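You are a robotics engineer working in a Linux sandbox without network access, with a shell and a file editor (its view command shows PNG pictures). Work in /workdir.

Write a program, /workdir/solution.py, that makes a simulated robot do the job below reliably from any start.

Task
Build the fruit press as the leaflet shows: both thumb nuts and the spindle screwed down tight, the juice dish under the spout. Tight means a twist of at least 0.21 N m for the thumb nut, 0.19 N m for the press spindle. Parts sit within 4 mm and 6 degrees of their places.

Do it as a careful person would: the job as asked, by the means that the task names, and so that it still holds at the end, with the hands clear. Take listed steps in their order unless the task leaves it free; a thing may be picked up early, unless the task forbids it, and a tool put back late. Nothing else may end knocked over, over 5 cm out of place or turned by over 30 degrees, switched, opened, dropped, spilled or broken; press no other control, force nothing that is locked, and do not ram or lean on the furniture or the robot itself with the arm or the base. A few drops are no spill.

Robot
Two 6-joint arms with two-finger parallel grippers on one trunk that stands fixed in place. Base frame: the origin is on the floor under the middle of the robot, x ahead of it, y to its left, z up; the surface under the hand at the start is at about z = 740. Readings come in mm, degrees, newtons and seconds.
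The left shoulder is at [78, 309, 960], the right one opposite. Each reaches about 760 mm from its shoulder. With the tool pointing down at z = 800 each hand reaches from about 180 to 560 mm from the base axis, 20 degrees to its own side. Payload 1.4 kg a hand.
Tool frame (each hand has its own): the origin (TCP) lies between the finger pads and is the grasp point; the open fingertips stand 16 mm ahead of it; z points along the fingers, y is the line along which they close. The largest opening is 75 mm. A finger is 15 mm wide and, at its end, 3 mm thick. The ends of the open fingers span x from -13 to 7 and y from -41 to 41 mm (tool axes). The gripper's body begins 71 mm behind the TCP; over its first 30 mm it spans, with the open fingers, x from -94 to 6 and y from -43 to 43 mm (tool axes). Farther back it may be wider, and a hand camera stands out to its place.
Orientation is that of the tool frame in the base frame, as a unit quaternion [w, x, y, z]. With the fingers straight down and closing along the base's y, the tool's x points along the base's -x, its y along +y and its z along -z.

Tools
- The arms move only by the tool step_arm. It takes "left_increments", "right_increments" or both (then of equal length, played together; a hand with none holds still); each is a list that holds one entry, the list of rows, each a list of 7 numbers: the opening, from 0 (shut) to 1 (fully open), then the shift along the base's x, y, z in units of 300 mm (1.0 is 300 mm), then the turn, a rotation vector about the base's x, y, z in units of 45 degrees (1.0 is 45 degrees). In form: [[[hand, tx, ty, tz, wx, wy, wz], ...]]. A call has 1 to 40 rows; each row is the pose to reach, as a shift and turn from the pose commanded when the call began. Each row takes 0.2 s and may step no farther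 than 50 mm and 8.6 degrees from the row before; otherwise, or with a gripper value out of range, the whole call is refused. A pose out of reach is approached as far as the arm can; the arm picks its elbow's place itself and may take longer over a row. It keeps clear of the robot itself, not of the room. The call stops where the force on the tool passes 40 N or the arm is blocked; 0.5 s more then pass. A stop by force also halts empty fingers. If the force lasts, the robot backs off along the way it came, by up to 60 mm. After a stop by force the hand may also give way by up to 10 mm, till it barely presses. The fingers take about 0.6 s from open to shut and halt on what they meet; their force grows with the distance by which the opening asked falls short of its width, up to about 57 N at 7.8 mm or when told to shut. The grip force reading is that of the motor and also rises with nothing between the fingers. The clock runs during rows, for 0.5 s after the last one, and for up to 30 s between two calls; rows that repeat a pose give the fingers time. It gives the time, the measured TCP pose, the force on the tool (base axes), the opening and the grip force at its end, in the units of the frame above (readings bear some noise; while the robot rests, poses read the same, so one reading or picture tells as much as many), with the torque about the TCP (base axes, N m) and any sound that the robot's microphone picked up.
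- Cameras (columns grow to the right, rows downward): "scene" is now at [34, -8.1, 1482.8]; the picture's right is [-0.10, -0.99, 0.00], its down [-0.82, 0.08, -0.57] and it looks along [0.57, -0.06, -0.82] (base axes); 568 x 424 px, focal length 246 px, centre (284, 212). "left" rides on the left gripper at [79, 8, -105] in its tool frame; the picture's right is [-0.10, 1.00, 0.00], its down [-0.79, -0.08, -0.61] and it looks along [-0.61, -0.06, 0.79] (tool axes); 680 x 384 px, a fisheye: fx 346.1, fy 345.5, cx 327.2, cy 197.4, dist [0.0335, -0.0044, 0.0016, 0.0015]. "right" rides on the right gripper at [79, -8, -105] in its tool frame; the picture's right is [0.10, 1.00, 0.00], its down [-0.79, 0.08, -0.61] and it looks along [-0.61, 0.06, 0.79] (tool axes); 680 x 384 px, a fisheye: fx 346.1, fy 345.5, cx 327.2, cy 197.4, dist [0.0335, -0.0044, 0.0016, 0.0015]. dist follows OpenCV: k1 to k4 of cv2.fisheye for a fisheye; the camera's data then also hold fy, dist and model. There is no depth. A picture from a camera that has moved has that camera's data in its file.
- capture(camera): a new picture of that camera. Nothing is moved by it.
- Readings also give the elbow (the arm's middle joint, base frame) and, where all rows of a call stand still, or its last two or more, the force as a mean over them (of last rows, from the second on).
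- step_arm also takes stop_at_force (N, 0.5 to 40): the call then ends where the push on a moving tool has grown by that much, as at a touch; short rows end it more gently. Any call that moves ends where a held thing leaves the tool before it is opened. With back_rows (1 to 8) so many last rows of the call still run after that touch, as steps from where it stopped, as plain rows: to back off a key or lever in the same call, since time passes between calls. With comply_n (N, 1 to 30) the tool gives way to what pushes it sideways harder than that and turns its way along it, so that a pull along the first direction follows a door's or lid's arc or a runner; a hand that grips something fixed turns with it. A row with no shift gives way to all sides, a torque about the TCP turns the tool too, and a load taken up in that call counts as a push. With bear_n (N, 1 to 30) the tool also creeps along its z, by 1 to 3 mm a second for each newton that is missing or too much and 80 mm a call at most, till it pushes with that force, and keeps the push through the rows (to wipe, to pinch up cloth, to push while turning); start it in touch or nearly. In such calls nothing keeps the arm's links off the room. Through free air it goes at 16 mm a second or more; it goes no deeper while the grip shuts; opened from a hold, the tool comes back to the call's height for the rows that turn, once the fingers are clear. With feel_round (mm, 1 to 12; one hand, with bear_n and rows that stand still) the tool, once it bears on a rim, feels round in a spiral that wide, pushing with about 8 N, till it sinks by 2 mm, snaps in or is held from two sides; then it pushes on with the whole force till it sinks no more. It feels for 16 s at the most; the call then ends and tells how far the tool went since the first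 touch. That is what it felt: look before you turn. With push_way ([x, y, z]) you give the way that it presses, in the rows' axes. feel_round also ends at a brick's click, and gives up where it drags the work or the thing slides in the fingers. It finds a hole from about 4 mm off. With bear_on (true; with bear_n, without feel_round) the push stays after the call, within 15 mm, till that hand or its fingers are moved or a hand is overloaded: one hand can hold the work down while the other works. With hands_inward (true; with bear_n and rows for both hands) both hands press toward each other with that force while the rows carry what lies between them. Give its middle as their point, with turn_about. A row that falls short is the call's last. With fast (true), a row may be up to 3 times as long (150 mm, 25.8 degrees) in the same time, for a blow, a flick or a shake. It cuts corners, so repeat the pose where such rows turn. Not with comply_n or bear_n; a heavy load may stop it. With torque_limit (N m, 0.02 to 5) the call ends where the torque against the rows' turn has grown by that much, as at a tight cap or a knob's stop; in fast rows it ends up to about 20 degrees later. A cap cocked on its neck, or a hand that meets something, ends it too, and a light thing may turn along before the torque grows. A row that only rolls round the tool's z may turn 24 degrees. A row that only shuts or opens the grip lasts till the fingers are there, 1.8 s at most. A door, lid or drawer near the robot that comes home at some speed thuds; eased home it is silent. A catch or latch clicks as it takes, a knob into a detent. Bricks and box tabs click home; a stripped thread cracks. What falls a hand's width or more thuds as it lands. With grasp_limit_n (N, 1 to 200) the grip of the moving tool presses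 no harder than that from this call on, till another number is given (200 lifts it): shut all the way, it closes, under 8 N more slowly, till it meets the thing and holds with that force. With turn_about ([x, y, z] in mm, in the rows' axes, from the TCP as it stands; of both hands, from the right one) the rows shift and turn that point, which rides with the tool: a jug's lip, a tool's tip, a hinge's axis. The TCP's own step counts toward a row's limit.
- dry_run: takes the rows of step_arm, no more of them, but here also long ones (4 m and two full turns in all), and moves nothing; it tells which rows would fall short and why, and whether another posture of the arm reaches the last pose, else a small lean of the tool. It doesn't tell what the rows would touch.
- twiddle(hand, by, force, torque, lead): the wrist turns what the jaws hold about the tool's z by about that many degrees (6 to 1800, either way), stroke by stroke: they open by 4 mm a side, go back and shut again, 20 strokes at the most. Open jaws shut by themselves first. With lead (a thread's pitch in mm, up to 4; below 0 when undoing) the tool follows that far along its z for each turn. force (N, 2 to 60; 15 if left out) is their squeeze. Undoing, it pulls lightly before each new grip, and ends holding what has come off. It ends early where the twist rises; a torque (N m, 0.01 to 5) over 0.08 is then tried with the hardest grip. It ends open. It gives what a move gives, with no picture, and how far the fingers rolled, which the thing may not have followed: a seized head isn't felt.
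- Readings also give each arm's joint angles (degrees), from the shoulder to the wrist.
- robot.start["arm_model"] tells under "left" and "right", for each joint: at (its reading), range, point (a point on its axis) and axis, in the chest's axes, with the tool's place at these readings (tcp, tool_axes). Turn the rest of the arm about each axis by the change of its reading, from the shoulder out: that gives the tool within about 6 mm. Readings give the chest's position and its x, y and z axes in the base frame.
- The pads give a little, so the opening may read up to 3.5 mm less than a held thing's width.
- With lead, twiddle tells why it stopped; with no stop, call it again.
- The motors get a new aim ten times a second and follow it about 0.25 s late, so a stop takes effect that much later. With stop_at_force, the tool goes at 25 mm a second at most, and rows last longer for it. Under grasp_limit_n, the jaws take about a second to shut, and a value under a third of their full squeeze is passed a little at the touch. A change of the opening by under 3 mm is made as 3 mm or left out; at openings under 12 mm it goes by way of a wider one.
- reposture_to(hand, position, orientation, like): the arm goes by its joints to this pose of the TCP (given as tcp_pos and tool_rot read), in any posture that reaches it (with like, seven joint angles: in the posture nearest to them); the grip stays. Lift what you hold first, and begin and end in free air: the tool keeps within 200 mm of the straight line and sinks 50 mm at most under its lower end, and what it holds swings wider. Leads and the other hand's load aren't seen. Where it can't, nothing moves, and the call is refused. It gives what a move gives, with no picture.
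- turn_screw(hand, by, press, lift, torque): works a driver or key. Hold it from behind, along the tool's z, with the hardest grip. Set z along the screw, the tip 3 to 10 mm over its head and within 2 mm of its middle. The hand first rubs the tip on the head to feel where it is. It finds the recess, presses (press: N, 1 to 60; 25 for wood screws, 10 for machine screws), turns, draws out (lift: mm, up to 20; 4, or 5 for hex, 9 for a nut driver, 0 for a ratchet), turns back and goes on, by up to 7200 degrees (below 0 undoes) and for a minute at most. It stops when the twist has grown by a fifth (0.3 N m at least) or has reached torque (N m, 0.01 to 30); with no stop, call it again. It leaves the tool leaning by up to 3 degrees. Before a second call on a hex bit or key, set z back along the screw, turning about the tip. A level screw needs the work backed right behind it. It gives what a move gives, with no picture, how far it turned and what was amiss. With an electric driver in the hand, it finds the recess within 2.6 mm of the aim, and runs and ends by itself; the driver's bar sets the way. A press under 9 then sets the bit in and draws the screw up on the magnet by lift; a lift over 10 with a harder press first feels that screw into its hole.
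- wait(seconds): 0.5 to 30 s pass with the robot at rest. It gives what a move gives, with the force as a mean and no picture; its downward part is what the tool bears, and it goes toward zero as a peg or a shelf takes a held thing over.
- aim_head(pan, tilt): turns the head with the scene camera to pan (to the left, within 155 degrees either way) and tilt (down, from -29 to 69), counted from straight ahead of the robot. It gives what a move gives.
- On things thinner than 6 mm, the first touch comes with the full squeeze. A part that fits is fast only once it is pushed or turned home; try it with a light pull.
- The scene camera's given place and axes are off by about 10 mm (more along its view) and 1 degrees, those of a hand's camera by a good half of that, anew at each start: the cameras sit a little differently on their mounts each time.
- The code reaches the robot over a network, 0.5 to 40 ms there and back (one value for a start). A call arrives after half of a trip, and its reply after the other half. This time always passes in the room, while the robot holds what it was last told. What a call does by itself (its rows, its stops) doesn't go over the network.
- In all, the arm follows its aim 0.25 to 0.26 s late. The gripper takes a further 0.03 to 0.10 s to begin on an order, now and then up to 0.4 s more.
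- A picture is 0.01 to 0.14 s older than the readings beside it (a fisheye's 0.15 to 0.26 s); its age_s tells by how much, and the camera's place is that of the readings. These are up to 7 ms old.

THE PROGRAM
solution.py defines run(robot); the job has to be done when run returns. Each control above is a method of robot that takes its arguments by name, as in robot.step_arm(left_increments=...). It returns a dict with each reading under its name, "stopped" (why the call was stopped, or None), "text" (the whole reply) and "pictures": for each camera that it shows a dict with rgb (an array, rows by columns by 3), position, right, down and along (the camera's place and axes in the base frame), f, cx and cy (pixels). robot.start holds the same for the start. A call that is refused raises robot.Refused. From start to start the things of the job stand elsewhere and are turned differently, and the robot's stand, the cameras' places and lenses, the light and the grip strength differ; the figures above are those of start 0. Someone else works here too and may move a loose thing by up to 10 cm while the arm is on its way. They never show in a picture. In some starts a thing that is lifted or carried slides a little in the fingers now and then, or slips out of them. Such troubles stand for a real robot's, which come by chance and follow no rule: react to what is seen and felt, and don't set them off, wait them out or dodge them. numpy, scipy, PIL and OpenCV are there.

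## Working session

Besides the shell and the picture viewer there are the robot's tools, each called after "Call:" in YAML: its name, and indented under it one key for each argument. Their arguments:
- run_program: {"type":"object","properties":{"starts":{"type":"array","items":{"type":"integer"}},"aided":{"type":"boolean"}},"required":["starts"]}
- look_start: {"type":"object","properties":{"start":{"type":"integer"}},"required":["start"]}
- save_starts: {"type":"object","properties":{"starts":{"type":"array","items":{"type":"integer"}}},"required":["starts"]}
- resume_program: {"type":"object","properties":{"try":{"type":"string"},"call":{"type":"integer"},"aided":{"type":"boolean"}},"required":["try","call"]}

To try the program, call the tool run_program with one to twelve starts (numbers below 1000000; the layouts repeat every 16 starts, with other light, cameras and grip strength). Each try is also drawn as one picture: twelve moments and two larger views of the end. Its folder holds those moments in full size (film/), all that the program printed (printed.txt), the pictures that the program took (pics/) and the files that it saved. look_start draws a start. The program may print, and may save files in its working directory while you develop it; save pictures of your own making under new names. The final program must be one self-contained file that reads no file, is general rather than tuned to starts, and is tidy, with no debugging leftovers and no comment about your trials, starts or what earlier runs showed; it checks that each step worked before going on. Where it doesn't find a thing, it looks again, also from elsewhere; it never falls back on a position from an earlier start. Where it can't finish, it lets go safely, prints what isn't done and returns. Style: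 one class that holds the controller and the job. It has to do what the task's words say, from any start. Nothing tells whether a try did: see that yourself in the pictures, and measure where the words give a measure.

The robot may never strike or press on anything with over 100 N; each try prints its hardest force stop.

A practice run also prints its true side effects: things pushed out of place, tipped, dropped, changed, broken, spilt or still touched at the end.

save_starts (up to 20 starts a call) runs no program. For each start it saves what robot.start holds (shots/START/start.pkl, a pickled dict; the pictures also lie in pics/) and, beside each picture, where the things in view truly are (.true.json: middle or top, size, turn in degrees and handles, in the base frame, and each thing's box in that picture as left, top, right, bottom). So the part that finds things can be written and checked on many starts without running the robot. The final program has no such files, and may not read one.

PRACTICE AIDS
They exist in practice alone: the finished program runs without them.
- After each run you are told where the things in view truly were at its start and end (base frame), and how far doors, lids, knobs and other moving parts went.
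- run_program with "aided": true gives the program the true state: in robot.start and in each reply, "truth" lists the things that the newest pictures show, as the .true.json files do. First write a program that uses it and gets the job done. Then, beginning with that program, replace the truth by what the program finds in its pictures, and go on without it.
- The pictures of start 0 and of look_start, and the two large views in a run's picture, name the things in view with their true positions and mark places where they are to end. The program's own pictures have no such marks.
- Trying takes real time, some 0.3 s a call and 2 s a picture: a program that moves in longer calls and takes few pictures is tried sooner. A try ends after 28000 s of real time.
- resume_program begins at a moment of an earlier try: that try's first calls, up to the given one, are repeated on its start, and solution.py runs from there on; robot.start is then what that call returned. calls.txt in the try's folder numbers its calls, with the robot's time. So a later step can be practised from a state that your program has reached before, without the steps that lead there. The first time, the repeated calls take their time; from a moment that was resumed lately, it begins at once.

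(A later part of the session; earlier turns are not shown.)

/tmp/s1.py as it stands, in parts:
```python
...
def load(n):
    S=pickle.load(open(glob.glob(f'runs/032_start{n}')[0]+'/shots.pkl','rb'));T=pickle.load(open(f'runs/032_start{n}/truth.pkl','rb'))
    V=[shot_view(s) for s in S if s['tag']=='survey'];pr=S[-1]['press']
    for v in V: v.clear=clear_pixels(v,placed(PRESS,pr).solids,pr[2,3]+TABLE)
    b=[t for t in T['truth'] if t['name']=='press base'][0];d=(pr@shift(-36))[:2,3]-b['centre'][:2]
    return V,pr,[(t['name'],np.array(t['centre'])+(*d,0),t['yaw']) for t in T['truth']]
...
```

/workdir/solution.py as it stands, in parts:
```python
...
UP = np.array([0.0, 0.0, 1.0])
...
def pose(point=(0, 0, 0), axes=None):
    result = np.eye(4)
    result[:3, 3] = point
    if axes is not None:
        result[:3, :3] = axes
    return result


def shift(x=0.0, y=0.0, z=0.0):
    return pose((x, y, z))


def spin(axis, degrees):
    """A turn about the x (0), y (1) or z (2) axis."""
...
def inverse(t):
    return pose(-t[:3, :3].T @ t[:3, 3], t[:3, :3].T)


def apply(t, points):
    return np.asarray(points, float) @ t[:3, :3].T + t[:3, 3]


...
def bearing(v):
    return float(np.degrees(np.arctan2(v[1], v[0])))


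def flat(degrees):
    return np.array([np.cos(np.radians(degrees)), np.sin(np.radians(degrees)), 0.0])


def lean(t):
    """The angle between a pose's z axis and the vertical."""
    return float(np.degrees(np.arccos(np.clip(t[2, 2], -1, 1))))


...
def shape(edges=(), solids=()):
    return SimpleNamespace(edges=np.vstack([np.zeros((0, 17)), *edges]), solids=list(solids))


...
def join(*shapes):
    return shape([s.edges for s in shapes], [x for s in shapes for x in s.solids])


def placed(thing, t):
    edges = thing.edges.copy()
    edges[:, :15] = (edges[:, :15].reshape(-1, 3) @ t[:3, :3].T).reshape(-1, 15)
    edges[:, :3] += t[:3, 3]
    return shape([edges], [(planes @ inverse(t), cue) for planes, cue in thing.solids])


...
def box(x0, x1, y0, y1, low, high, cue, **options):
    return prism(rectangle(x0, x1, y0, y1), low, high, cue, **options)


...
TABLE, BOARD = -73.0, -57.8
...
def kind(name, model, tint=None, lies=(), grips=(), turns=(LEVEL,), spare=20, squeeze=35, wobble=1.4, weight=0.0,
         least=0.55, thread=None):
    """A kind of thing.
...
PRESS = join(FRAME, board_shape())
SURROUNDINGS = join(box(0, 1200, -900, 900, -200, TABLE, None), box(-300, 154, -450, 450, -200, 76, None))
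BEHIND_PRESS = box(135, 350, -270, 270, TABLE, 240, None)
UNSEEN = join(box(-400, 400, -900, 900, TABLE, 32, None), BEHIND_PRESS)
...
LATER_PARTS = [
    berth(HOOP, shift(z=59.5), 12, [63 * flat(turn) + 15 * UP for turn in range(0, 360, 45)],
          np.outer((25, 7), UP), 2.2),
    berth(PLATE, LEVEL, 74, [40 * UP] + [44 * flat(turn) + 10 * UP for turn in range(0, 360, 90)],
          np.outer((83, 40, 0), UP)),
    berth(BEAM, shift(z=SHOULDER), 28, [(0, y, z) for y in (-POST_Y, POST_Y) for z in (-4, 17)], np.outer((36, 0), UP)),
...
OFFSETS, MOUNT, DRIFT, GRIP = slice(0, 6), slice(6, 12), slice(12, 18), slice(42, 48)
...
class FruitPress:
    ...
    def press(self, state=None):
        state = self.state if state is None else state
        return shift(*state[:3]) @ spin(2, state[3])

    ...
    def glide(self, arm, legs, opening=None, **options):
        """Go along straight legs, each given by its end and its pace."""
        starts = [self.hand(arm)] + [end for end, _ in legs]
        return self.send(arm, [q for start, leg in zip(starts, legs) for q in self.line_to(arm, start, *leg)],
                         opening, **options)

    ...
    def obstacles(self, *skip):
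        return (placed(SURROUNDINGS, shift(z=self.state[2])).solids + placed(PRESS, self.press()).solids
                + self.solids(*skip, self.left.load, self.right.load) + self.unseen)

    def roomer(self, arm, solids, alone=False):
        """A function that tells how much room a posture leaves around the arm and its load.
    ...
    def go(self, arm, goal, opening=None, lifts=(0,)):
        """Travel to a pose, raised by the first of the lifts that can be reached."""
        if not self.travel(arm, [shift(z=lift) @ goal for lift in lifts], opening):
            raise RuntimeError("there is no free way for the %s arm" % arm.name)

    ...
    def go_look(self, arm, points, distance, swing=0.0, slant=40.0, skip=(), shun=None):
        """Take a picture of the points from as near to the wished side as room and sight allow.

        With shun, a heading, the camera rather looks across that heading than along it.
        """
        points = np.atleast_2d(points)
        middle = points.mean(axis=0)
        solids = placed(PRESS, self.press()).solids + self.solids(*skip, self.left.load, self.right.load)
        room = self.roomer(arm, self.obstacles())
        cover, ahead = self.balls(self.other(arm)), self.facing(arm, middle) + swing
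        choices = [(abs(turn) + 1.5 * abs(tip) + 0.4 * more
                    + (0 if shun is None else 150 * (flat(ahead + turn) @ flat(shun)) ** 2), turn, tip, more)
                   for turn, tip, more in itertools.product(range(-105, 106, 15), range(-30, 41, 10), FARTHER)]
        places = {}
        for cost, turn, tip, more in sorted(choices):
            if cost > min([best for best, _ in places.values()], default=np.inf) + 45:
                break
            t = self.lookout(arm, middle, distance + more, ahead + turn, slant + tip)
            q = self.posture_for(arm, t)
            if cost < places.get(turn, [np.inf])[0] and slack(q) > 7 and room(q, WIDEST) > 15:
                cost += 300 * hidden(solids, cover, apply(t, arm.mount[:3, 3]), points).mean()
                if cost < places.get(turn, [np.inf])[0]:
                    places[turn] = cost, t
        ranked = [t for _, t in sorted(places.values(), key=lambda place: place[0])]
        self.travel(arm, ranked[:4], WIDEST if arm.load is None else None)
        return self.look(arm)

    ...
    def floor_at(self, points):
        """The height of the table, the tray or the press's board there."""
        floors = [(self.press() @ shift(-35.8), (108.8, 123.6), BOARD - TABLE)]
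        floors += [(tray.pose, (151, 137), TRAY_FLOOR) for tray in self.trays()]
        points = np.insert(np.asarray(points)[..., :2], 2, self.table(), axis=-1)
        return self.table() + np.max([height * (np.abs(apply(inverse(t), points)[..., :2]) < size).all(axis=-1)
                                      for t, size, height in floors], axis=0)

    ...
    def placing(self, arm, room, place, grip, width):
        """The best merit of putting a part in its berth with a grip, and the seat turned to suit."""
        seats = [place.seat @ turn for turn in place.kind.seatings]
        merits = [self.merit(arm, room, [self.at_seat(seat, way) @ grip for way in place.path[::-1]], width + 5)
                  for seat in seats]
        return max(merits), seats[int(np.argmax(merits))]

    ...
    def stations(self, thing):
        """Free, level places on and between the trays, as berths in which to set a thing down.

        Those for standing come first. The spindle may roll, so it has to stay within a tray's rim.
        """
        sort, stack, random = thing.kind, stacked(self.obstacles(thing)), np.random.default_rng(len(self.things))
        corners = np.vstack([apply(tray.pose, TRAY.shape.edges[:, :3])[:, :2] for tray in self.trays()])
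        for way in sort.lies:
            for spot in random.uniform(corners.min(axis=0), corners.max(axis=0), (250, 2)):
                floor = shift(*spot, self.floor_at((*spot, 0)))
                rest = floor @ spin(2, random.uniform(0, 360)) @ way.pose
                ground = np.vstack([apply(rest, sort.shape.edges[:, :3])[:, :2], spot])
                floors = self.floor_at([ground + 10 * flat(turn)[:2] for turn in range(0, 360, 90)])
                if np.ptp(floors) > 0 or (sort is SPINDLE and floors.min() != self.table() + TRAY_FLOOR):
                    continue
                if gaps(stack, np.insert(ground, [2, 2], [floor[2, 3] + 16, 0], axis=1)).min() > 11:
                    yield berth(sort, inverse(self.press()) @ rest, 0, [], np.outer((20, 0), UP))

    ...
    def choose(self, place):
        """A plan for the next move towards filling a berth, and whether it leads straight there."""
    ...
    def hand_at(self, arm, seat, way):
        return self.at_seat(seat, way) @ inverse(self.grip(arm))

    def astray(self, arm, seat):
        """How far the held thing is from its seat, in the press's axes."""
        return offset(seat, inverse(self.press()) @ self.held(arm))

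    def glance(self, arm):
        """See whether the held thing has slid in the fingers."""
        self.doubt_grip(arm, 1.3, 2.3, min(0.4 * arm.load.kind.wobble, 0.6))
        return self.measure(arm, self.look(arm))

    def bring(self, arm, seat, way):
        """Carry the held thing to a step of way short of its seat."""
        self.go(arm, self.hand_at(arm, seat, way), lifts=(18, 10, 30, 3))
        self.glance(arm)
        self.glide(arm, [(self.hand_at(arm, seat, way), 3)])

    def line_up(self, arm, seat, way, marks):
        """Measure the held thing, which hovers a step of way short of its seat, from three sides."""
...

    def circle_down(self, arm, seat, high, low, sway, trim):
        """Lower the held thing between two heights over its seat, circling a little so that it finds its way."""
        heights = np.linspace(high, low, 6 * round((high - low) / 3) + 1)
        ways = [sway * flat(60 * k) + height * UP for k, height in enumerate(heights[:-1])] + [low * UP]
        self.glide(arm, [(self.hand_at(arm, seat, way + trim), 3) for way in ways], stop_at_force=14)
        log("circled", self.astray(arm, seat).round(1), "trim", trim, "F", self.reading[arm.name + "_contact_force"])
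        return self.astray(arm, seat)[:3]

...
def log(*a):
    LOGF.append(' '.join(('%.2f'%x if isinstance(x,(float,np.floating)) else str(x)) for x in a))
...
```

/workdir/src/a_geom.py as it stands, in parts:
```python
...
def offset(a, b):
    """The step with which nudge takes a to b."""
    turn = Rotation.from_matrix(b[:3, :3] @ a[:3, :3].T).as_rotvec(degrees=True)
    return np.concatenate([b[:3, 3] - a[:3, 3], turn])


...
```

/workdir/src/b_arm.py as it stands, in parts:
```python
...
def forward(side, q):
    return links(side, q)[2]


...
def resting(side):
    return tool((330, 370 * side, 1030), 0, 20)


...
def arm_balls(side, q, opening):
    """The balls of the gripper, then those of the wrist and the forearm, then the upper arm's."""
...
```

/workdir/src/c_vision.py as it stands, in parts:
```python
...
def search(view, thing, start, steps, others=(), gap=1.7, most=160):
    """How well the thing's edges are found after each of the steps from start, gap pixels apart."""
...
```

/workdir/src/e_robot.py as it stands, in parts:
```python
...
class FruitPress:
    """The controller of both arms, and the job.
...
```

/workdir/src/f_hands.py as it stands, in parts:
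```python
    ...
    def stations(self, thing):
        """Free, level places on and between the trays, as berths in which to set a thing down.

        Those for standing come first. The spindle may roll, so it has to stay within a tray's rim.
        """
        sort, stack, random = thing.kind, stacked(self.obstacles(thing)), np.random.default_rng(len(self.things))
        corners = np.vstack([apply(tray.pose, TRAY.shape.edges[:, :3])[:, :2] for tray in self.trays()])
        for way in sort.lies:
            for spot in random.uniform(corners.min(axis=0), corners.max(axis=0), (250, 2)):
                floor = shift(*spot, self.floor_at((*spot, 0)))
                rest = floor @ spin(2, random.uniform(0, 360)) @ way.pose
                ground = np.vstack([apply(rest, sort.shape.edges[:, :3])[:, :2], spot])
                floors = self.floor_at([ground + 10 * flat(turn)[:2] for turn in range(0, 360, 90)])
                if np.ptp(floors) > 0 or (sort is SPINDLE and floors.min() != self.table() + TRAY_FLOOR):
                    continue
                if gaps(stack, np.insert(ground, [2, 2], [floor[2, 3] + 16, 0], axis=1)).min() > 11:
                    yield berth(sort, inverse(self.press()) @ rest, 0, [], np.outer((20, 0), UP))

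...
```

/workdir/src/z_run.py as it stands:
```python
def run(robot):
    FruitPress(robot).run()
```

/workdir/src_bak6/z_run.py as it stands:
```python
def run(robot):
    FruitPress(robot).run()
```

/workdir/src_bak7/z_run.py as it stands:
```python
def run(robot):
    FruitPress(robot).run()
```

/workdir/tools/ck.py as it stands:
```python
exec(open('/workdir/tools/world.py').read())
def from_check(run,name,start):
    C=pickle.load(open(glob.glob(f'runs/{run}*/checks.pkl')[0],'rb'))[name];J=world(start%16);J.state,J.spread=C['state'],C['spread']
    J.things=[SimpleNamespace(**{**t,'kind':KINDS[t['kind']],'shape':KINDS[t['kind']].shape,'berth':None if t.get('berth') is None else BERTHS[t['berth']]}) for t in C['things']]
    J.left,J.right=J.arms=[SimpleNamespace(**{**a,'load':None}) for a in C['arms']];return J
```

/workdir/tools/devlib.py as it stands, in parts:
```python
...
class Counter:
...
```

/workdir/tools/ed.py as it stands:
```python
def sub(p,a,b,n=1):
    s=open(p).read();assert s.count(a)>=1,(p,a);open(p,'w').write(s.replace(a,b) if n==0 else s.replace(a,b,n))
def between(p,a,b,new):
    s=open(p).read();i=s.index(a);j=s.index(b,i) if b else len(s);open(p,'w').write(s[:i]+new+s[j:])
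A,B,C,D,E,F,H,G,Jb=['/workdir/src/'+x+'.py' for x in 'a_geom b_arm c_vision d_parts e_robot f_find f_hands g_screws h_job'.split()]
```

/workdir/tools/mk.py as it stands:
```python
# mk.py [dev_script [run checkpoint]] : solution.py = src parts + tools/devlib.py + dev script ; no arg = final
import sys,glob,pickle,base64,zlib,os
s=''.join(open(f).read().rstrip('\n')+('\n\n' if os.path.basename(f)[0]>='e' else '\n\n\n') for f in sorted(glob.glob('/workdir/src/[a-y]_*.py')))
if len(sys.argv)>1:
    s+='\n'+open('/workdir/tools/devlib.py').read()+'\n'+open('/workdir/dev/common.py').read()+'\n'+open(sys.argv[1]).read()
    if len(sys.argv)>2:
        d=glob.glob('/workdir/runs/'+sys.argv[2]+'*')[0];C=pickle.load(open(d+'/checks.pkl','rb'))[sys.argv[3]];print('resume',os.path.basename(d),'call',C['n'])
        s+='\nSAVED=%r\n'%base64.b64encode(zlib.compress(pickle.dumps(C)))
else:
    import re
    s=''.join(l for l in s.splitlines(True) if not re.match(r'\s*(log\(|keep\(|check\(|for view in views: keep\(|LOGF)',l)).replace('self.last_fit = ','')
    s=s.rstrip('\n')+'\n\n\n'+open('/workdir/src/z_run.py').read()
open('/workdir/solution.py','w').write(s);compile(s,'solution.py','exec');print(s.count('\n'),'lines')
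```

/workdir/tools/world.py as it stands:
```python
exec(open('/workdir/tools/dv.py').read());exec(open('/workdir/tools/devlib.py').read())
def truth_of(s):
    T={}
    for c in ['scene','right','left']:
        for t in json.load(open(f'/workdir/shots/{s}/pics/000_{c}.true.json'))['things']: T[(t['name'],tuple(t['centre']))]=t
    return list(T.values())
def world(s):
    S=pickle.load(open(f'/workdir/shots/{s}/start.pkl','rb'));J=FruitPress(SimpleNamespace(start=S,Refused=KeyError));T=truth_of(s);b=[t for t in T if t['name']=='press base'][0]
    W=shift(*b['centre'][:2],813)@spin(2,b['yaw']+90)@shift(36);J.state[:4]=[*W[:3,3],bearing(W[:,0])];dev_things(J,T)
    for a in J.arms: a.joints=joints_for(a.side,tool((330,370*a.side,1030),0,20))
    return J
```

```bash
cd /workdir; cp -r src src_bak8; cat > /tmp/e2.py <<'E'
exec(open('tools/ed.py').read())
sub(D,'''SURROUNDINGS = join(box(0, 1200, -900, 900, -200, TABLE, None), box(-300, 154, -450, 450, -200, 76, None))
''','''OWN_BODY = join(box(-300, 154, -450, 450, -200, 76, None), box(-300, 60, -60, 60, 76, 750, None))
SURROUNDINGS = join(box(0, 1200, -900, 900, -200, TABLE, None), OWN_BODY)
''')
sub(E,'''        room = self.roomer(arm, self.obstacles())
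        cover, ahead''','''        solids += placed(OWN_BODY, shift(z=self.state[2])).solids
        room = self.roomer(arm, self.obstacles())
        cover, ahead''')
between(H,'''        for way in sort.lies:
            for spot in''','''                floors = self.floor_at(''','''        anywhere = (*corners.min(axis=0), 0), (*corners.max(axis=0), 360)
        origin = *thing.pose[:2, 3], bearing(thing.pose[:, 0])
        for way in sort.lies:
            for *spot, turn in [*random.uniform(*anywhere, (250, 3)), *random.normal(origin, (14, 14, 3), (40, 3))]:
                floor = shift(*spot, self.floor_at((*spot, 0)))
                rest = floor @ spin(2, turn) @ way.pose
                ground = np.vstack([apply(rest, sort.shape.edges[:, :3])[:, :2], spot])
''')
between(H,'''    def circle_down(''','''            self.glance(arm)
            if place.kind.thread:''','''    def circle_down(self, arm, seat, high, low, sway, trim, pitch=3.0):
        """Lower the held thing between two heights over its seat, circling a little so that it finds its way."""
        heights = np.linspace(high, low, 6 * round((high - low) / pitch) + 1)
        ways = [sway * flat(60 * k) + height * UP for k, height in enumerate(heights[:-1])] + [low * UP]
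        self.glide(arm, [(self.hand_at(arm, seat, way + trim), 4) for way in ways], stop_at_force=14)
        log("circled", self.astray(arm, seat).round(1), "trim", trim, "F", self.reading[arm.name + "_contact_force"])
        return self.astray(arm, seat)[:3]

    def enter(self, arm, place, seat):
        """Start the held thing into what receives it, and lower it to where it is let go."""
        rim, hover, inside = place.rim, (place.rim + 8) * UP, place.rim - place.depth
        self.bring(arm, seat, hover)
        for sway, pitch in ((0.9, 3), (1.4, 2), (2.0, 1.3), (2.6, 1.3), (1.4, 1.3), (3.2, 1.3)):
            self.line_up(arm, seat, hover, place.marks)
            self.glide(arm, [(self.hand_at(arm, seat, hover + 5 * UP), 3)])
            trim = np.clip(self.circle_down(arm, seat, rim + 11, rim + 5, sway, np.zeros(3)), -4, 4) * (-0.8, -0.8, 0)
            if self.circle_down(arm, seat, rim + 4, rim - 8, sway, trim, pitch)[2] > inside - 1:
                self.circle_down(arm, seat, rim - 8, rim - 11.5, sway, trim)
''')
E
python /tmp/e2.py; git diff --no-index --stat src_bak8 src | tail -1; python tools/mk.py; awk 'length>120' solution.py
cat > /tmp/pa.py <<'E'
exec(open('/workdir/tools/ck.py').read())
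import time
for s in (70,63,67,68,66):
    J=from_check('050_start%d'%s,'s12',s);place=LATER_PARTS[2];t=time.time()
    plan,direct=J.choose(place);arm,th=plan.arm,plan.thing;th.pose=th.pose@plan.turn
    arm.load=th;arm.grip=inverse(plan.grip);J.state[GRIP]=0;arm.opening=35
    room=J.roomer(arm,J.obstacles(),alone=True);origin=inverse(J.press())@th.pose
    st=sorted(J.stations(th),key=lambda s:lean(s.seat)+np.linalg.norm((s.seat-origin)[:2,3])/10)
    print(s,direct,len(st),[(round(np.linalg.norm((x.seat-origin)[:2,3])),round(float(J.placing(arm,room,x,plan.grip,40)[0]),1)) for x in st[:6]],round(time.time()-t))
E
python /tmp/pa.py; python /tmp/gl.py
```

```text
2100 lines
70 True 10 [(4, 1.5), (6, 1.5), (7, 1.5), (12, 1.5), (13, 1.5), (14, 1.5)] 0
63 True 12 [(4, 2.0), (6, 2.0), (7, 2.0), (9, 2.0), (10, 2.0), (11, 2.0)] 0
67 True 10 [(4, 3.7), (6, 3.7), (9, 2.9), (10, 2.2), (13, 3.7), (14, 3.7)] 0
68 True 9 [(4, 4.0), (6, 4.0), (7, 4.1), (11, 2.8), (12, 4.0), (13, 4.0)] 0
66 True 10 [(4, 1.3), (6, 1.3), (9, 1.3), (10, 1.3), (12, 1.3), (13, 1.3)] 0
63 right [ 264. -278.  920.] q [-19. -15. 137.  60.  44. -92.] mast 239.0 [  25. -288. 1232.   50.] base 131.0
63 right [ 330. -266.  962.] q [ -6.   1. 110.  72.  54. -94.] mast 267.0 [  92. -304. 1243.   50.] base 206.0
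63 right [ 380. -215.  893.] q [  -0.   23.  103.   67.   45. -108.] mast 309.0 [ 196. -301. 1219.   50.] base 267.0
71 right [ 261. -279.  922.] q [-20. -15. 136.  62.  44. -93.] mast 238.0 [  24. -287. 1232.   50.] base 128.0
71 right [ 327. -267.  964.] q [ -6.   1. 110.  73.  54. -94.] mast 266.0 [  90. -303. 1243.   50.] base 204.0bash: git: command not found
```

```bash
cd /workdir; python - <<'E'
exec(open('tools/ed.py').read())
sub(H,"0, [], np.outer((20, 0), UP))","0, [], np.outer((20, 2), UP))")
E
cat > dev/probe.py <<'E'
@guarded
def run(robot):
    import re
    J=FruitPress(robot);J.state[:2]=900,0;J.state[5]=0
    for a in J.arms: J.go(a,resting(a.side))
    a=J.right;rng=np.random.default_rng(1)
    room=J.roomer(a,placed(SURROUNDINGS,shift(z=813)).solids)
    goals=[np.array(q,float) for q in ([-19,-15,137,60,44,-92],[-20,-15,136,62,44,-93],[103,-12,134,59,135,91],[104,-13,134,61,135,93],[101,10,112,71,133,109])]
    while len(goals)<500:
        q=rng.uniform((-60,-55,25,-80,8,-112),(115,75,150,82,172,112))
        if room(q,75)>10: goals.append(q)
    out=[]
    for k,q in enumerate(goals):
        Q=np.linspace(a.command,q,40);o=forward(-1,a.command)
        rows=[[1.0,*(offset(o,forward(-1,p))/(300,300,300,45,45,45)).tolist()] for p in Q]
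        try: t=robot.dry_run(right_increments=[rows])['text']
        except robot.Refused as e: t='refused '+str(e)
        out.append((Q,t))
        if k<5: log(q,t[:400].replace('\n',' | '))
    pickle.dump(out,open('probe.pkl','wb'))
E
python tools/mk.py dev/probe.py
```

```text
2243 lines
```

Call:
run_program:
  starts: [0]
  aided: true

```text
start 0: the program ran to its end; ended at 16 s after 502 calls; force stops 0; side effects: none; picture: runs/051_start0/film.png
truly, at the start (base frame, mm): press base middle [480.0, -48.0, 836.0], turned -89.0 degrees; beech stave middle [580.0, 358.0, 787.0], turned -87.0 degrees; beech stave middle [583.0, 308.0, 787.0], turned -87.0 degrees; beech stave middle [585.0, 258.0, 787.0], turned -87.0 degrees; beech stave middle [588.0, 208.0, 787.0], turned -87.0 degrees; beech stave middle [590.0, 158.0, 787.0], turned -87.0 degrees; beech stave middle [515.0, 355.0, 787.0], turned -87.0 degrees; beech stave middle [518.0, 305.0, 787.0], turned -87.0 degrees; beech stave middle [520.0, 255.0, 787.0], turned -87.0 degrees; beech stave middle [523.0, 205.0, 787.0], turned -87.0 degrees; beech stave middle [525.0, 155.0, 787.0], turned -87.0 degrees; steel hoop middle [403.0, 199.0, 752.0], turned -87.0 degrees; pressing plate middle [538.0, -270.0, 789.0], turned -90.0 degrees; cross beam middle [343.0, -340.0, 753.0], turned -90.0 degrees; juice dish middle [409.0, 438.0, 756.0], turned -65.0 degrees; thumb nut middle [300.0, -164.0, 749.0], turned 96.0 degrees
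truly, at the end (base frame, mm): press base middle [480.0, -48.0, 836.0], turned -89.0 degrees; beech stave middle [580.0, 358.0, 787.0], turned -87.0 degrees; beech stave middle [583.0, 308.0, 787.0], turned -87.0 degrees; beech stave middle [585.0, 258.0, 787.0], turned -87.0 degrees; beech stave middle [588.0, 208.0, 787.0], turned -87.0 degrees; beech stave middle [590.0, 158.0, 787.0], turned -87.0 degrees; beech stave middle [515.0, 355.0, 787.0], turned -87.0 degrees; beech stave middle [518.0, 305.0, 787.0], turned -87.0 degrees; beech stave middle [520.0, 255.0, 787.0], turned -87.0 degrees; beech stave middle [523.0, 205.0, 787.0], turned -87.0 degrees; beech stave middle [525.0, 155.0, 787.0], turned -87.0 degrees; steel hoop middle [403.0, 199.0, 752.0], turned -87.0 degrees; pressing plate middle [538.0, -270.0, 789.0], turned -90.0 degrees; cross beam middle [343.0, -340.0, 753.0], turned -90.0 degrees; juice dish middle [409.0, 438.0, 756.0], turned -65.0 degrees; thumb nut middle [300.0, -164.0, 749.0], turned 96.0 degrees
```

```bash
cd /workdir; cut -c1-330 runs/051_start0/out.txt; cat > /tmp/pr.py <<'E'
exec(open('/workdir/tools/world.py').read())
import re,collections
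O=pickle.load(open('runs/051_start0/probe.pkl','rb'))
print(collections.Counter(w for Q,t in O for w in set(re.findall(r"row \d+: ([a-z' ]+)",t))))
J=world(0);J.state[5]=0;room=J.roomer(J.right,placed(SURROUNDINGS,shift(z=813)).solids);n=0
for Q,t in O:
    m=re.search(r"row (\d+): the arm would meet ([a-z' ]+)",t)
    if m and n<25:
        q=Q[int(m.group(1))-1];h,l,u=arm_balls(-1,q,75);B=np.vstack([h,l]);d=np.hypot(B[:,0],B[:,1])-B[:,3];n+=1
        print(m.group(1),m.group(2)[:16],q.round(),'room',round(float(room(q,75))),'mast',d.min().round(),B[d.argmin()].round())
E
python /tmp/pr.py
```

```text
[-19. -15. 137.  60.  44. -92.] every row is in reach
[-20. -15. 136.  62.  44. -93.] every row is in reach
[103. -12. 134.  59. 135.  91.] right hand would fall short: row 40 (row 40: the arm would meet the robot's body; short by 9.0 mm and 2.0 degrees; no clear posture reaches the last pose from here; it does with the tool turned by [-10.0, 9.0, -8.0] degrees about the base axes)
[104. -13. 134.  61. 135.  93.] right hand would fall short: row 40 (row 40: the arm would meet the robot's body; short by 9.0 mm and 2.0 degrees; no clear posture reaches the last pose from here; it does with the tool turned by [-10.0, 9.0, -7.0] degrees about the base axes)
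[101.  10. 112.  71. 133. 109.] right hand would fall short: row 37, 38, 39, 40 (row 37: the arm would meet the robot's body; short by 13.0 mm and 2.0 degrees; no clear posture reaches the last pose from here; it does with the tool turned by [8.0, 10.0, 7.0] degrees about the base axes)
real 56
Counter({'the arm is stretched': 36, "the arm can't take that pose from this posture": 17, "the arm would meet the robot's body": 13, 'joint ': 8})
40 the robot's body [103. -12. 134.  59. 135.  91.] room -73 mast -6.0 [  -1.  -36. 1064.   42.]
40 the robot's body [104. -13. 134.  61. 135.  93.] room -67 mast -1.0 [  -5.  -41. 1066.   42.]
37 the robot's body [ 92.   9. 111.  71. 129. 100.] room -63 mast 4.0 [  49.    3. 1151.   45.]
26 the robot's body [ 68. -17.  72. -19.  63.  33.] room -23 mast 33.0 [  27.  -22. 1559.    2.]
34 the robot's body [ 74. -13.  58.  10.  87.  86.] room -5 mast 57.0 [ -11.  -64. 1481.    8.]
33 the robot's body [ 88. -21.  78. -21. 109.   9.] room -16 mast 64.0 [  69.  -19. 1408.    8.]
27 the robot's body [ 58. -31.  71.   2.  53. -10.] room 24 mast 91.0 [  35.  -87. 1523.    2.]
30 the robot's body [ 62. -32.  79.  11.  67.  61.] room 2 mast 74.0 [  40.  -64. 1515.    2.]
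27 the robot's body [ 56. -16.  66. -27.  35. -25.] room -17 mast 57.0 [  46.  -37. 1543.    2.]
31 the robot's body [ 40. -33.  88. -42.  37.  27.] room 36 mast 99.0 [  24.  -98. 1499.    2.]
29 the robot's body [ 61. -17.  79.  17.  35. -81.] room 1 mast 74.0 [  76.  -41. 1355.   13.]
29 the robot's body [ 56. -17.  74. -35.  41. -31.] room -5 mast 72.0 [  71.  -24. 1544.    2.]
31 the robot's body [ 73. -37.  81.  13.  38. -32.] room 26 mast 88.0 [  14.  -89. 1501.    2.]
```

```bash
cd /workdir && ls src runs | tail -40 && grep -n "OWN_BODY" -r src
```

```text
045_start52
045_start54
045_start55
045_start56
045_start57
045_start58
045_start59
045_start60
045_start61
045_start63
045_start69
046_start56
047_start56
048_start56
049_start56
050_start49
050_start56
050_start57
050_start59
050_start63
050_start64
050_start65
050_start66
050_start67
050_start68
050_start70
050_start71
051_start0

src:
a_geom.py
b_arm.py
c_vision.py
d_parts.py
e_robot.py
f_find.py
f_hands.py
g_screws.py
h_job.py
z_run.py
src/e_robot.py:376:        solids += placed(OWN_BODY, shift(z=self.state[2])).solids
src/d_parts.py:137:OWN_BODY = join(box(-300, 154, -450, 450, -200, 76, None), box(-300, 60, -60, 60, 76, 750, None))
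src/d_parts.py:138:SURROUNDINGS = join(box(0, 1200, -900, 900, -200, TABLE, None), OWN_BODY)
```

```bash
cd /workdir && cat src/d_parts.py
```

```text
# ---------------------------------------------------------------------------
# The things. The press has its origin in the middle of the slotted block's top, with x
# pointing away from the spout. The spindle has it in the middle of its knob, every other
# part in the middle of its underside.
# ---------------------------------------------------------------------------
BLOCK_HEIGHT = 813.0
TABLE, BOARD = -73.0, -57.8
POST_Y, SHOULDER, BEAM_TOP, STUD_TOP, CAP_TOP = 105.0, 91.8, 107.8, 119.7, 89.0
SLOT_RADIUS, SLOT_DEPTH = 50.0, 13.5
TIGHT = 0.3  # N m
TRAY_FLOOR, POCKET_DEPTH = 5.0, 17.0
SPINDLE_LENGTH = 73.0


def finger_shape(opening):
    edges, face = [], unit((0.5, 0, -1))
    for side in (-1, 1):
        for a, b, inward, gap in (((-55, 2.8, -40), (-14.3, 0.1, 5), (0, 1, 0), 3),
                                  ((6.9, 3.0, 15.8), (6.9, 7.8, -11.2), (0, -1, 0), 2.3),
                                  ((6.9, 7.8, -11.2), (7, 21.6, -45), (0, -1, 0), 3),
                                  ((6.9, 0.1, 15.8), (6.9, 2.2, 15.8), (0, 0, -1), 0.7)):
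            a, b = (np.add([a, b], (0, opening / 2, 0)) * (1, side, 1))
            edges.append(line(a, b, np.multiply(inward, (1, side, 1)), face, face, DARK, 1, gap))
    return shape(edges)


def board_shape():
    board = rectangle(-144.55, 72.97, -123.6, 123.6)
    return join(prism(board, TABLE, BOARD, None),
                shape([line(a, b, inward, -inward, UP, WOOD, 0, 15) for a, b, inward in outline_of(board, BOARD)]))


def frame_shape():
    slot = [line((59.25, -16, 0), (59.25, 16, 0), (-1, 0, 0), UP, UP, BRIGHT, 1, 6.4)]
    for a, b, inward in outline_of(rectangle(45.31, 54.65, -11.49, 11.49), 0):
        slot += [line(a - 0.77 * UP, b - 0.77 * UP, inward, inward + UP, UP, DARK, 1, 5.5),
                 line(a - 0.77 * inward, b - 0.77 * inward, inward, -inward - UP, UP, DARK, 1, 5.5)]
    gutter = circle(-5.5 * UP, 67.9, DARK, 60)
    gutter.edges = gutter.edges[np.r_[0:28, 32:60]]
    parts = [placed(shape(slot), spin(2, 36 * k)) for k in range(10)]
    parts += [gutter, cylinder(71.44, -18.36, -5.5, GREEN, sides=48, gap=20),
              prism(polygon(62.3, 10), -5.5, -0.8, None), cylinder(50.3, BOARD, -18.36, GREEN, gap=7),
              box(-10.7, 10.7, -117, 117, BOARD, -45, GREEN, gap=6.3),
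              box(-87.36, -65, -8.6, 8.6, -19.4, -9.56, GREEN, gap=9)]
    for y in (-POST_Y, POST_Y):
        parts += [cylinder(6.8, -45, SHOULDER, ANY, (0, y), sides=16, gap=8),
                  cylinder(3.5, SHOULDER, STUD_TOP, ANY, (0, y), sides=12)]
    return join(*parts)


def stave_shape(sunk=0):
    return box(-4.3, 4.3, -11.15, 11.15, sunk, 84.6, ORANGE, gap=3.5, creases=True)


def tray_shape():
    edges, walls = [], []
    for a, b, inward in outline_of(rectangle(-153, 153, -139, 139), 11):
        c, d = a + 18 * unit(b - a), b - 18 * unit(b - a)
        edges += [line(c, d, inward, -inward, UP, GREY, 0, 14),
                  line(c + 3 * inward, d + 3 * inward, -inward, UP, UP, BRIGHT, 1, 14)]
        walls.append(solid([p + w * inward - h * UP for p in (a, b) for w in (0, 3.5) for h in (0, 11)]))
    return join(shape(edges, walls), box(-153, 153, -139, 139, 0, TRAY_FLOOR - 0.1, None))


def leaflet_shape():
    face = (-1, 0, 0)
    edges = [line((0, y, 4), (0, y, 160), (0, -y, 0), face, face, GREY, 1, 8) for y in (-210, 210)]
    edges.append(line((0, -210, 4), (0, 210, 4), UP, face, face, GREY, 1, 10))
    return placed(join(shape(edges), box(-1, 40, -212, 212, 3, 305, None)), spin(1, 30))


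def hoop_shape():
    sector = [r * flat(turn)[:2] for r, turn in ((48.5, -10), (63.4, -10), (63.4, 10), (48.5, 10))]
    return join(circle(15 * UP, 60.7, GREY, 48), circle(15 * UP, 48.9, GREY, 48, inside=False),
                *(placed(prism(sector, 0, 14, None), spin(2, turn)) for turn in range(0, 360, 20)))


def plate_shape():
    return join(circle(10 * UP, 43.2, ORANGE, 48), cylinder(43.5, 0, 9.5, None),
                cylinder(14.4, 10, 86, ANY, sides=16, gap=6), circle(89 * UP, 14.3, GREY, 24),
                cylinder(14.3, 86, 88.5, None, sides=16))


def beam_shape():
    parts = [box(-10.1, 10.1, -POST_Y, POST_Y, 0.5, 15.5, GREEN, gap=6)]
    for y, boss, hole in ((-POST_Y, 13.9, 4.25), (0, 17.9, 6.3), (POST_Y, 13.9, 4.25)):
        parts += [cylinder(boss, 0.5, 15.5, GREEN, (0, y), sides=16, gap=7), circle((0, y, 15.6), hole, DARK, 14)]
    return join(*parts)


def spindle_shape():
    lobe = np.array([r * flat(turn)[:2] for r, turn in ((23, -30), (26.7, -5.5), (26.7, 5.5), (23, 30))])
    bar = np.vstack([lobe, -lobe])
    bar = join(prism(bar, -12, -6, DARK, taper=0.26), prism(bar, -6, 8.5, DARK, gap=4),
               prism(0.83 * bar, 8.5, 12, DARK, taper=1 / 0.83))
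    return join(*(placed(bar, spin(2, turn)) for turn in (0, 60, 120)),
                cylinder(5.4, -SPINDLE_LENGTH, -12, ANY, sides=12, gap=3.5))


def pinches(width, points, tilts, heading=0, cost=0.0):
    """Grips as tool poses in a part's frame, each with the width that the fingers meet and a cost."""
    return [(pinch(apply(spin(2, heading), point), heading, tilt), width, cost) for point in points for tilt in tilts]


def lie(t, level, span=1, guesses=1):
    """A way of lying on the floor, with the height of its most telling cut.

    span is the range of turns in which that cut differs; guesses says how many more turns are to be tried.
    """
    return SimpleNamespace(pose=t, level=level, span=span, guesses=guesses)


def kind(name, model, tint=None, lies=(), grips=(), turns=(LEVEL,), spare=20, squeeze=35, wobble=1.4, weight=0.0,
         least=0.55, thread=None):
    """A kind of thing.

    turns leave it looking the same; spare is how much wider than it the fingers open; wobble is how far
    it may sit askew between the pads; least is the share of its edges that has to be found.
    """
    seatings = ROUND if thread else [turn for turn in turns if turn[2, 2] > 0]
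    return SimpleNamespace(name=name, shape=model, sought=model, tint=tint, lies=lies, grips=grips, turns=turns,
                           seatings=seatings, spare=spare, squeeze=squeeze, wobble=wobble, weight=weight,
                           least=least, thread=thread)


FARTHER = (0, 50, 110, 190, 280)
CALIBRATION = ((0, 45, 300), (-35, 35, 260), (35, 60, 240), (0, 65, 230), (25, 35, 260))
SURVEY = ((-190, 110, 360, 10, 25), (-190, 330, 380, 0, 25), (10, 320, 400, 0, 45), (-90, 480, 380, 30, 35))
ROUND = [spin(2, turn) for turn in range(0, 360, 12)]
HALVES = [LEVEL, spin(2, 180)]
FLIP = spin(0, 180)
WARM, COOL = (1, 0, -1), (-1, 0, 1)
POCKETS = [shift(x, y, TRAY_FLOOR) for x in (53, 118) for y in range(-100, 101, 50)]
STANDING = stave_shape(POCKET_DEPTH)
FRAME = frame_shape()
PRESS = join(FRAME, board_shape())
OWN_BODY = join(box(-300, 154, -450, 450, -200, 76, None), box(-300, 60, -60, 60, 76, 750, None))
SURROUNDINGS = join(box(0, 1200, -900, 900, -200, TABLE, None), OWN_BODY)
BEHIND_PRESS = box(135, 350, -270, 270, TABLE, 240, None)
UNSEEN = join(box(-400, 400, -900, 900, TABLE, 32, None), BEHIND_PRESS)
LEAFLET = kind("leaflet", leaflet_shape())
TRAY = kind("tray", tray_shape(), COOL, [lie(LEVEL, 3, 180)], least=0.25)
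RACK = kind("tray of staves", join(TRAY.shape, *(placed(box(-8, 8, -15, 15, 0, POCKET_DEPTH - 1, None), pocket)
                                                 for pocket in POCKETS)))
CADDY = kind("tray of parts", join(TRAY.shape, cylinder(12, 0, 27, None, (105, -85), sides=8)))
STAVE_GRIPS = [grip for height in (78, 81.5, 85) for width, heading in ((23, 0), (9, 90))
               for grip in pinches(width, [(0, 0, height)], range(-20, 91, 10), heading, 0.45 * (height - 78))]
STAVE_GRIPS += pinches(23, [(-3, 0, 83)], range(0, 91, 10), cost=3)
STAVE_GRIPS += pinches(23, [(-6.8, 0, 74), (-6.3, 0, 42)], range(50, 121, 10), cost=6)
STAVE_GRIPS += pinches(23, [(6.8, 0, 74)], range(-80, -39, 10), cost=6)
STAVE_GRIPS += pinches(9, [(-3, 0, 42)], (60, 90, 120), 90, cost=6)
STAVE = kind("stave", stave_shape(), WARM,
             [lie(LEVEL, 50, 180), lie(shift(z=4.3) @ spin(1, 90) @ shift(z=-42.3), 7, 180),
              lie(shift(z=11.2) @ spin(0, 90) @ shift(z=-42.3), 14, 180)],
             STAVE_GRIPS, HALVES + [shift(z=84.6) @ FLIP @ half for half in HALVES], spare=16, wobble=0.4, least=0.68)
# Any rim or edge of the table looks like a stave's sides, so its ends count threefold in a search.
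STAVE.sought = join(STAVE.shape, shape([STAVE.shape.edges[np.abs(STAVE.shape.edges[:, 5]) < 0.5]] * 2))
HOOP = kind("hoop", hoop_shape(), COOL, [lie(LEVEL, 12)],
            [(shift(0, 55.7 * side, 15.5) @ spin(0, 4 * side) @ pinch((0, 0, 0), 0, tilt), 13.5, 0)
             for side in (-1, 1) for tilt in range(-30, 51, 10)], ROUND, weight=2.0)
PLATE = kind("pressing plate", plate_shape(), WARM, [lie(LEVEL, 8)],
             pinches(29, [(0, 0, 83)], range(-30, 71, 10)), ROUND, weight=1.3)
BEAM = kind("cross beam", beam_shape(), (-1, 1, 0), [lie(LEVEL, 12, 180)],
            [grip for heading in range(70, 111, 10) for grip in pinches(36, [(0, 0, 13)], range(-20, 51, 10), heading)],
            HALVES, squeeze=200, weight=6.4)
NUT = kind("thumb nut", join(cylinder(14.9, 5.7, 18, YELLOW, gap=4), circle(18 * UP, 4.05, DARK, 12),
                             cylinder(8, 0, 5.7, None)), (0, 1, -1), [lie(LEVEL, 14)],
           pinches(30, [(0, 0, 14.5)], [-30, -20, -10, *range(0, 56, 5)])
           + pinches(30, [(0, 0, 18.5)], range(-30, 51, 10), cost=2), ROUND, spare=16, weight=0.6,
           thread=SimpleNamespace(pitch=1.25, rest=7.5, height=14.5, width=30, opening=47, squeeze=48))
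SPINDLE = kind("spindle", spindle_shape(), (-0.6, -0.3, 0.4),
               [lie(shift(z=26.5) @ spin(1, 86), 28, 180, 14), lie(shift(z=12) @ FLIP, 14, 60)],
               [(turn @ pinch((-17, 0, 0), 0, 90) @ spin(2, roll), 24, 0) for turn in ROUND[:5] for roll in (-90, 90)]
               + [(turn @ FLIP @ pinch((0, 0, 27), 0, tilt), 10.5, 0) for turn in ROUND[:5:2] for tilt in (45, 55, 62)],
               ROUND[::5], squeeze=200, wobble=6, weight=1.0, least=0.55,
               thread=SimpleNamespace(pitch=4.0, rest=14.7, height=5, width=54, opening=71, squeeze=20))
DISH = kind("juice dish", join(cylinder(27.9, 1, 32.5, BRIGHT, taper=0.9, gap=7),
                               circle(32.5 * UP, 24.5, BRIGHT, inside=False)), (-0.9, 0, 1.1), [lie(LEVEL, 25)],
            pinches(55, [(0, 0, 25)], [-30, -20, -10, *range(0, 51, 5)]), ROUND, squeeze=20, least=0.48)
PARTS = [(DISH, 1), (SPINDLE, 1), (PLATE, 1), (HOOP, 1), (NUT, 2), (BEAM, 1), (STAVE, 10)]


def berth(sort, seat, rim, marks, path, depth=4.2):
    """Where a part belongs in the press's frame.

    It meets what receives it when it is rim over its seat, and is in when it has gone depth
    farther; marks are its points to watch then.
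    The path holds the ways from the seat by which the hand brings it; at the last it is let go.
    """
    return SimpleNamespace(kind=sort, seat=seat, rim=rim, marks=marks, path=np.array(path, float), depth=depth)


def slot_berth(turn):
    return berth(STAVE, spin(2, turn) @ shift(SLOT_RADIUS, 0, -SLOT_DEPTH), SLOT_DEPTH, np.outer((0, 15, 40), UP),
                 np.outer((22, 7), UP), 5.7)


FIRST_STAVES = [slot_berth(turn) for turn in (72, 108, 252, 288)]
OTHER_STAVES = [slot_berth(turn) for turn in (0, 36, 144, 180, 216, 324)]
LATER_PARTS = [
    berth(HOOP, shift(z=59.5), 12, [63 * flat(turn) + 15 * UP for turn in range(0, 360, 45)],
          np.outer((25, 7), UP), 2.2),
    berth(PLATE, LEVEL, 74, [40 * UP] + [44 * flat(turn) + 10 * UP for turn in range(0, 360, 90)],
          np.outer((83, 40, 0), UP)),
    berth(BEAM, shift(z=SHOULDER), 28, [(0, y, z) for y in (-POST_Y, POST_Y) for z in (-4, 17)], np.outer((36, 0), UP)),
    *(berth(NUT, shift(0, y, BEAM_TOP), STUD_TOP - BEAM_TOP, np.outer((0, 10, -8, -25), UP),
            np.outer((20, 7.5), UP), 2.2) for y in (-POST_Y, POST_Y)),
    berth(SPINDLE, shift(z=CAP_TOP + SPINDLE_LENGTH), BEAM_TOP - CAP_TOP, np.outer((-20, -60, -73, -82), UP),
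          np.outer((27, 14.7), UP), 2.0),
    berth(DISH, shift(-107, 0, BOARD), 0, [28 * flat(turn) + 32 * UP for turn in range(0, 360, 90)],
          [(-18, 0, 25), (-18, 0, 3), (0, 0, 2)])]
BERTHS = FIRST_STAVES + OTHER_STAVES + LATER_PARTS
```

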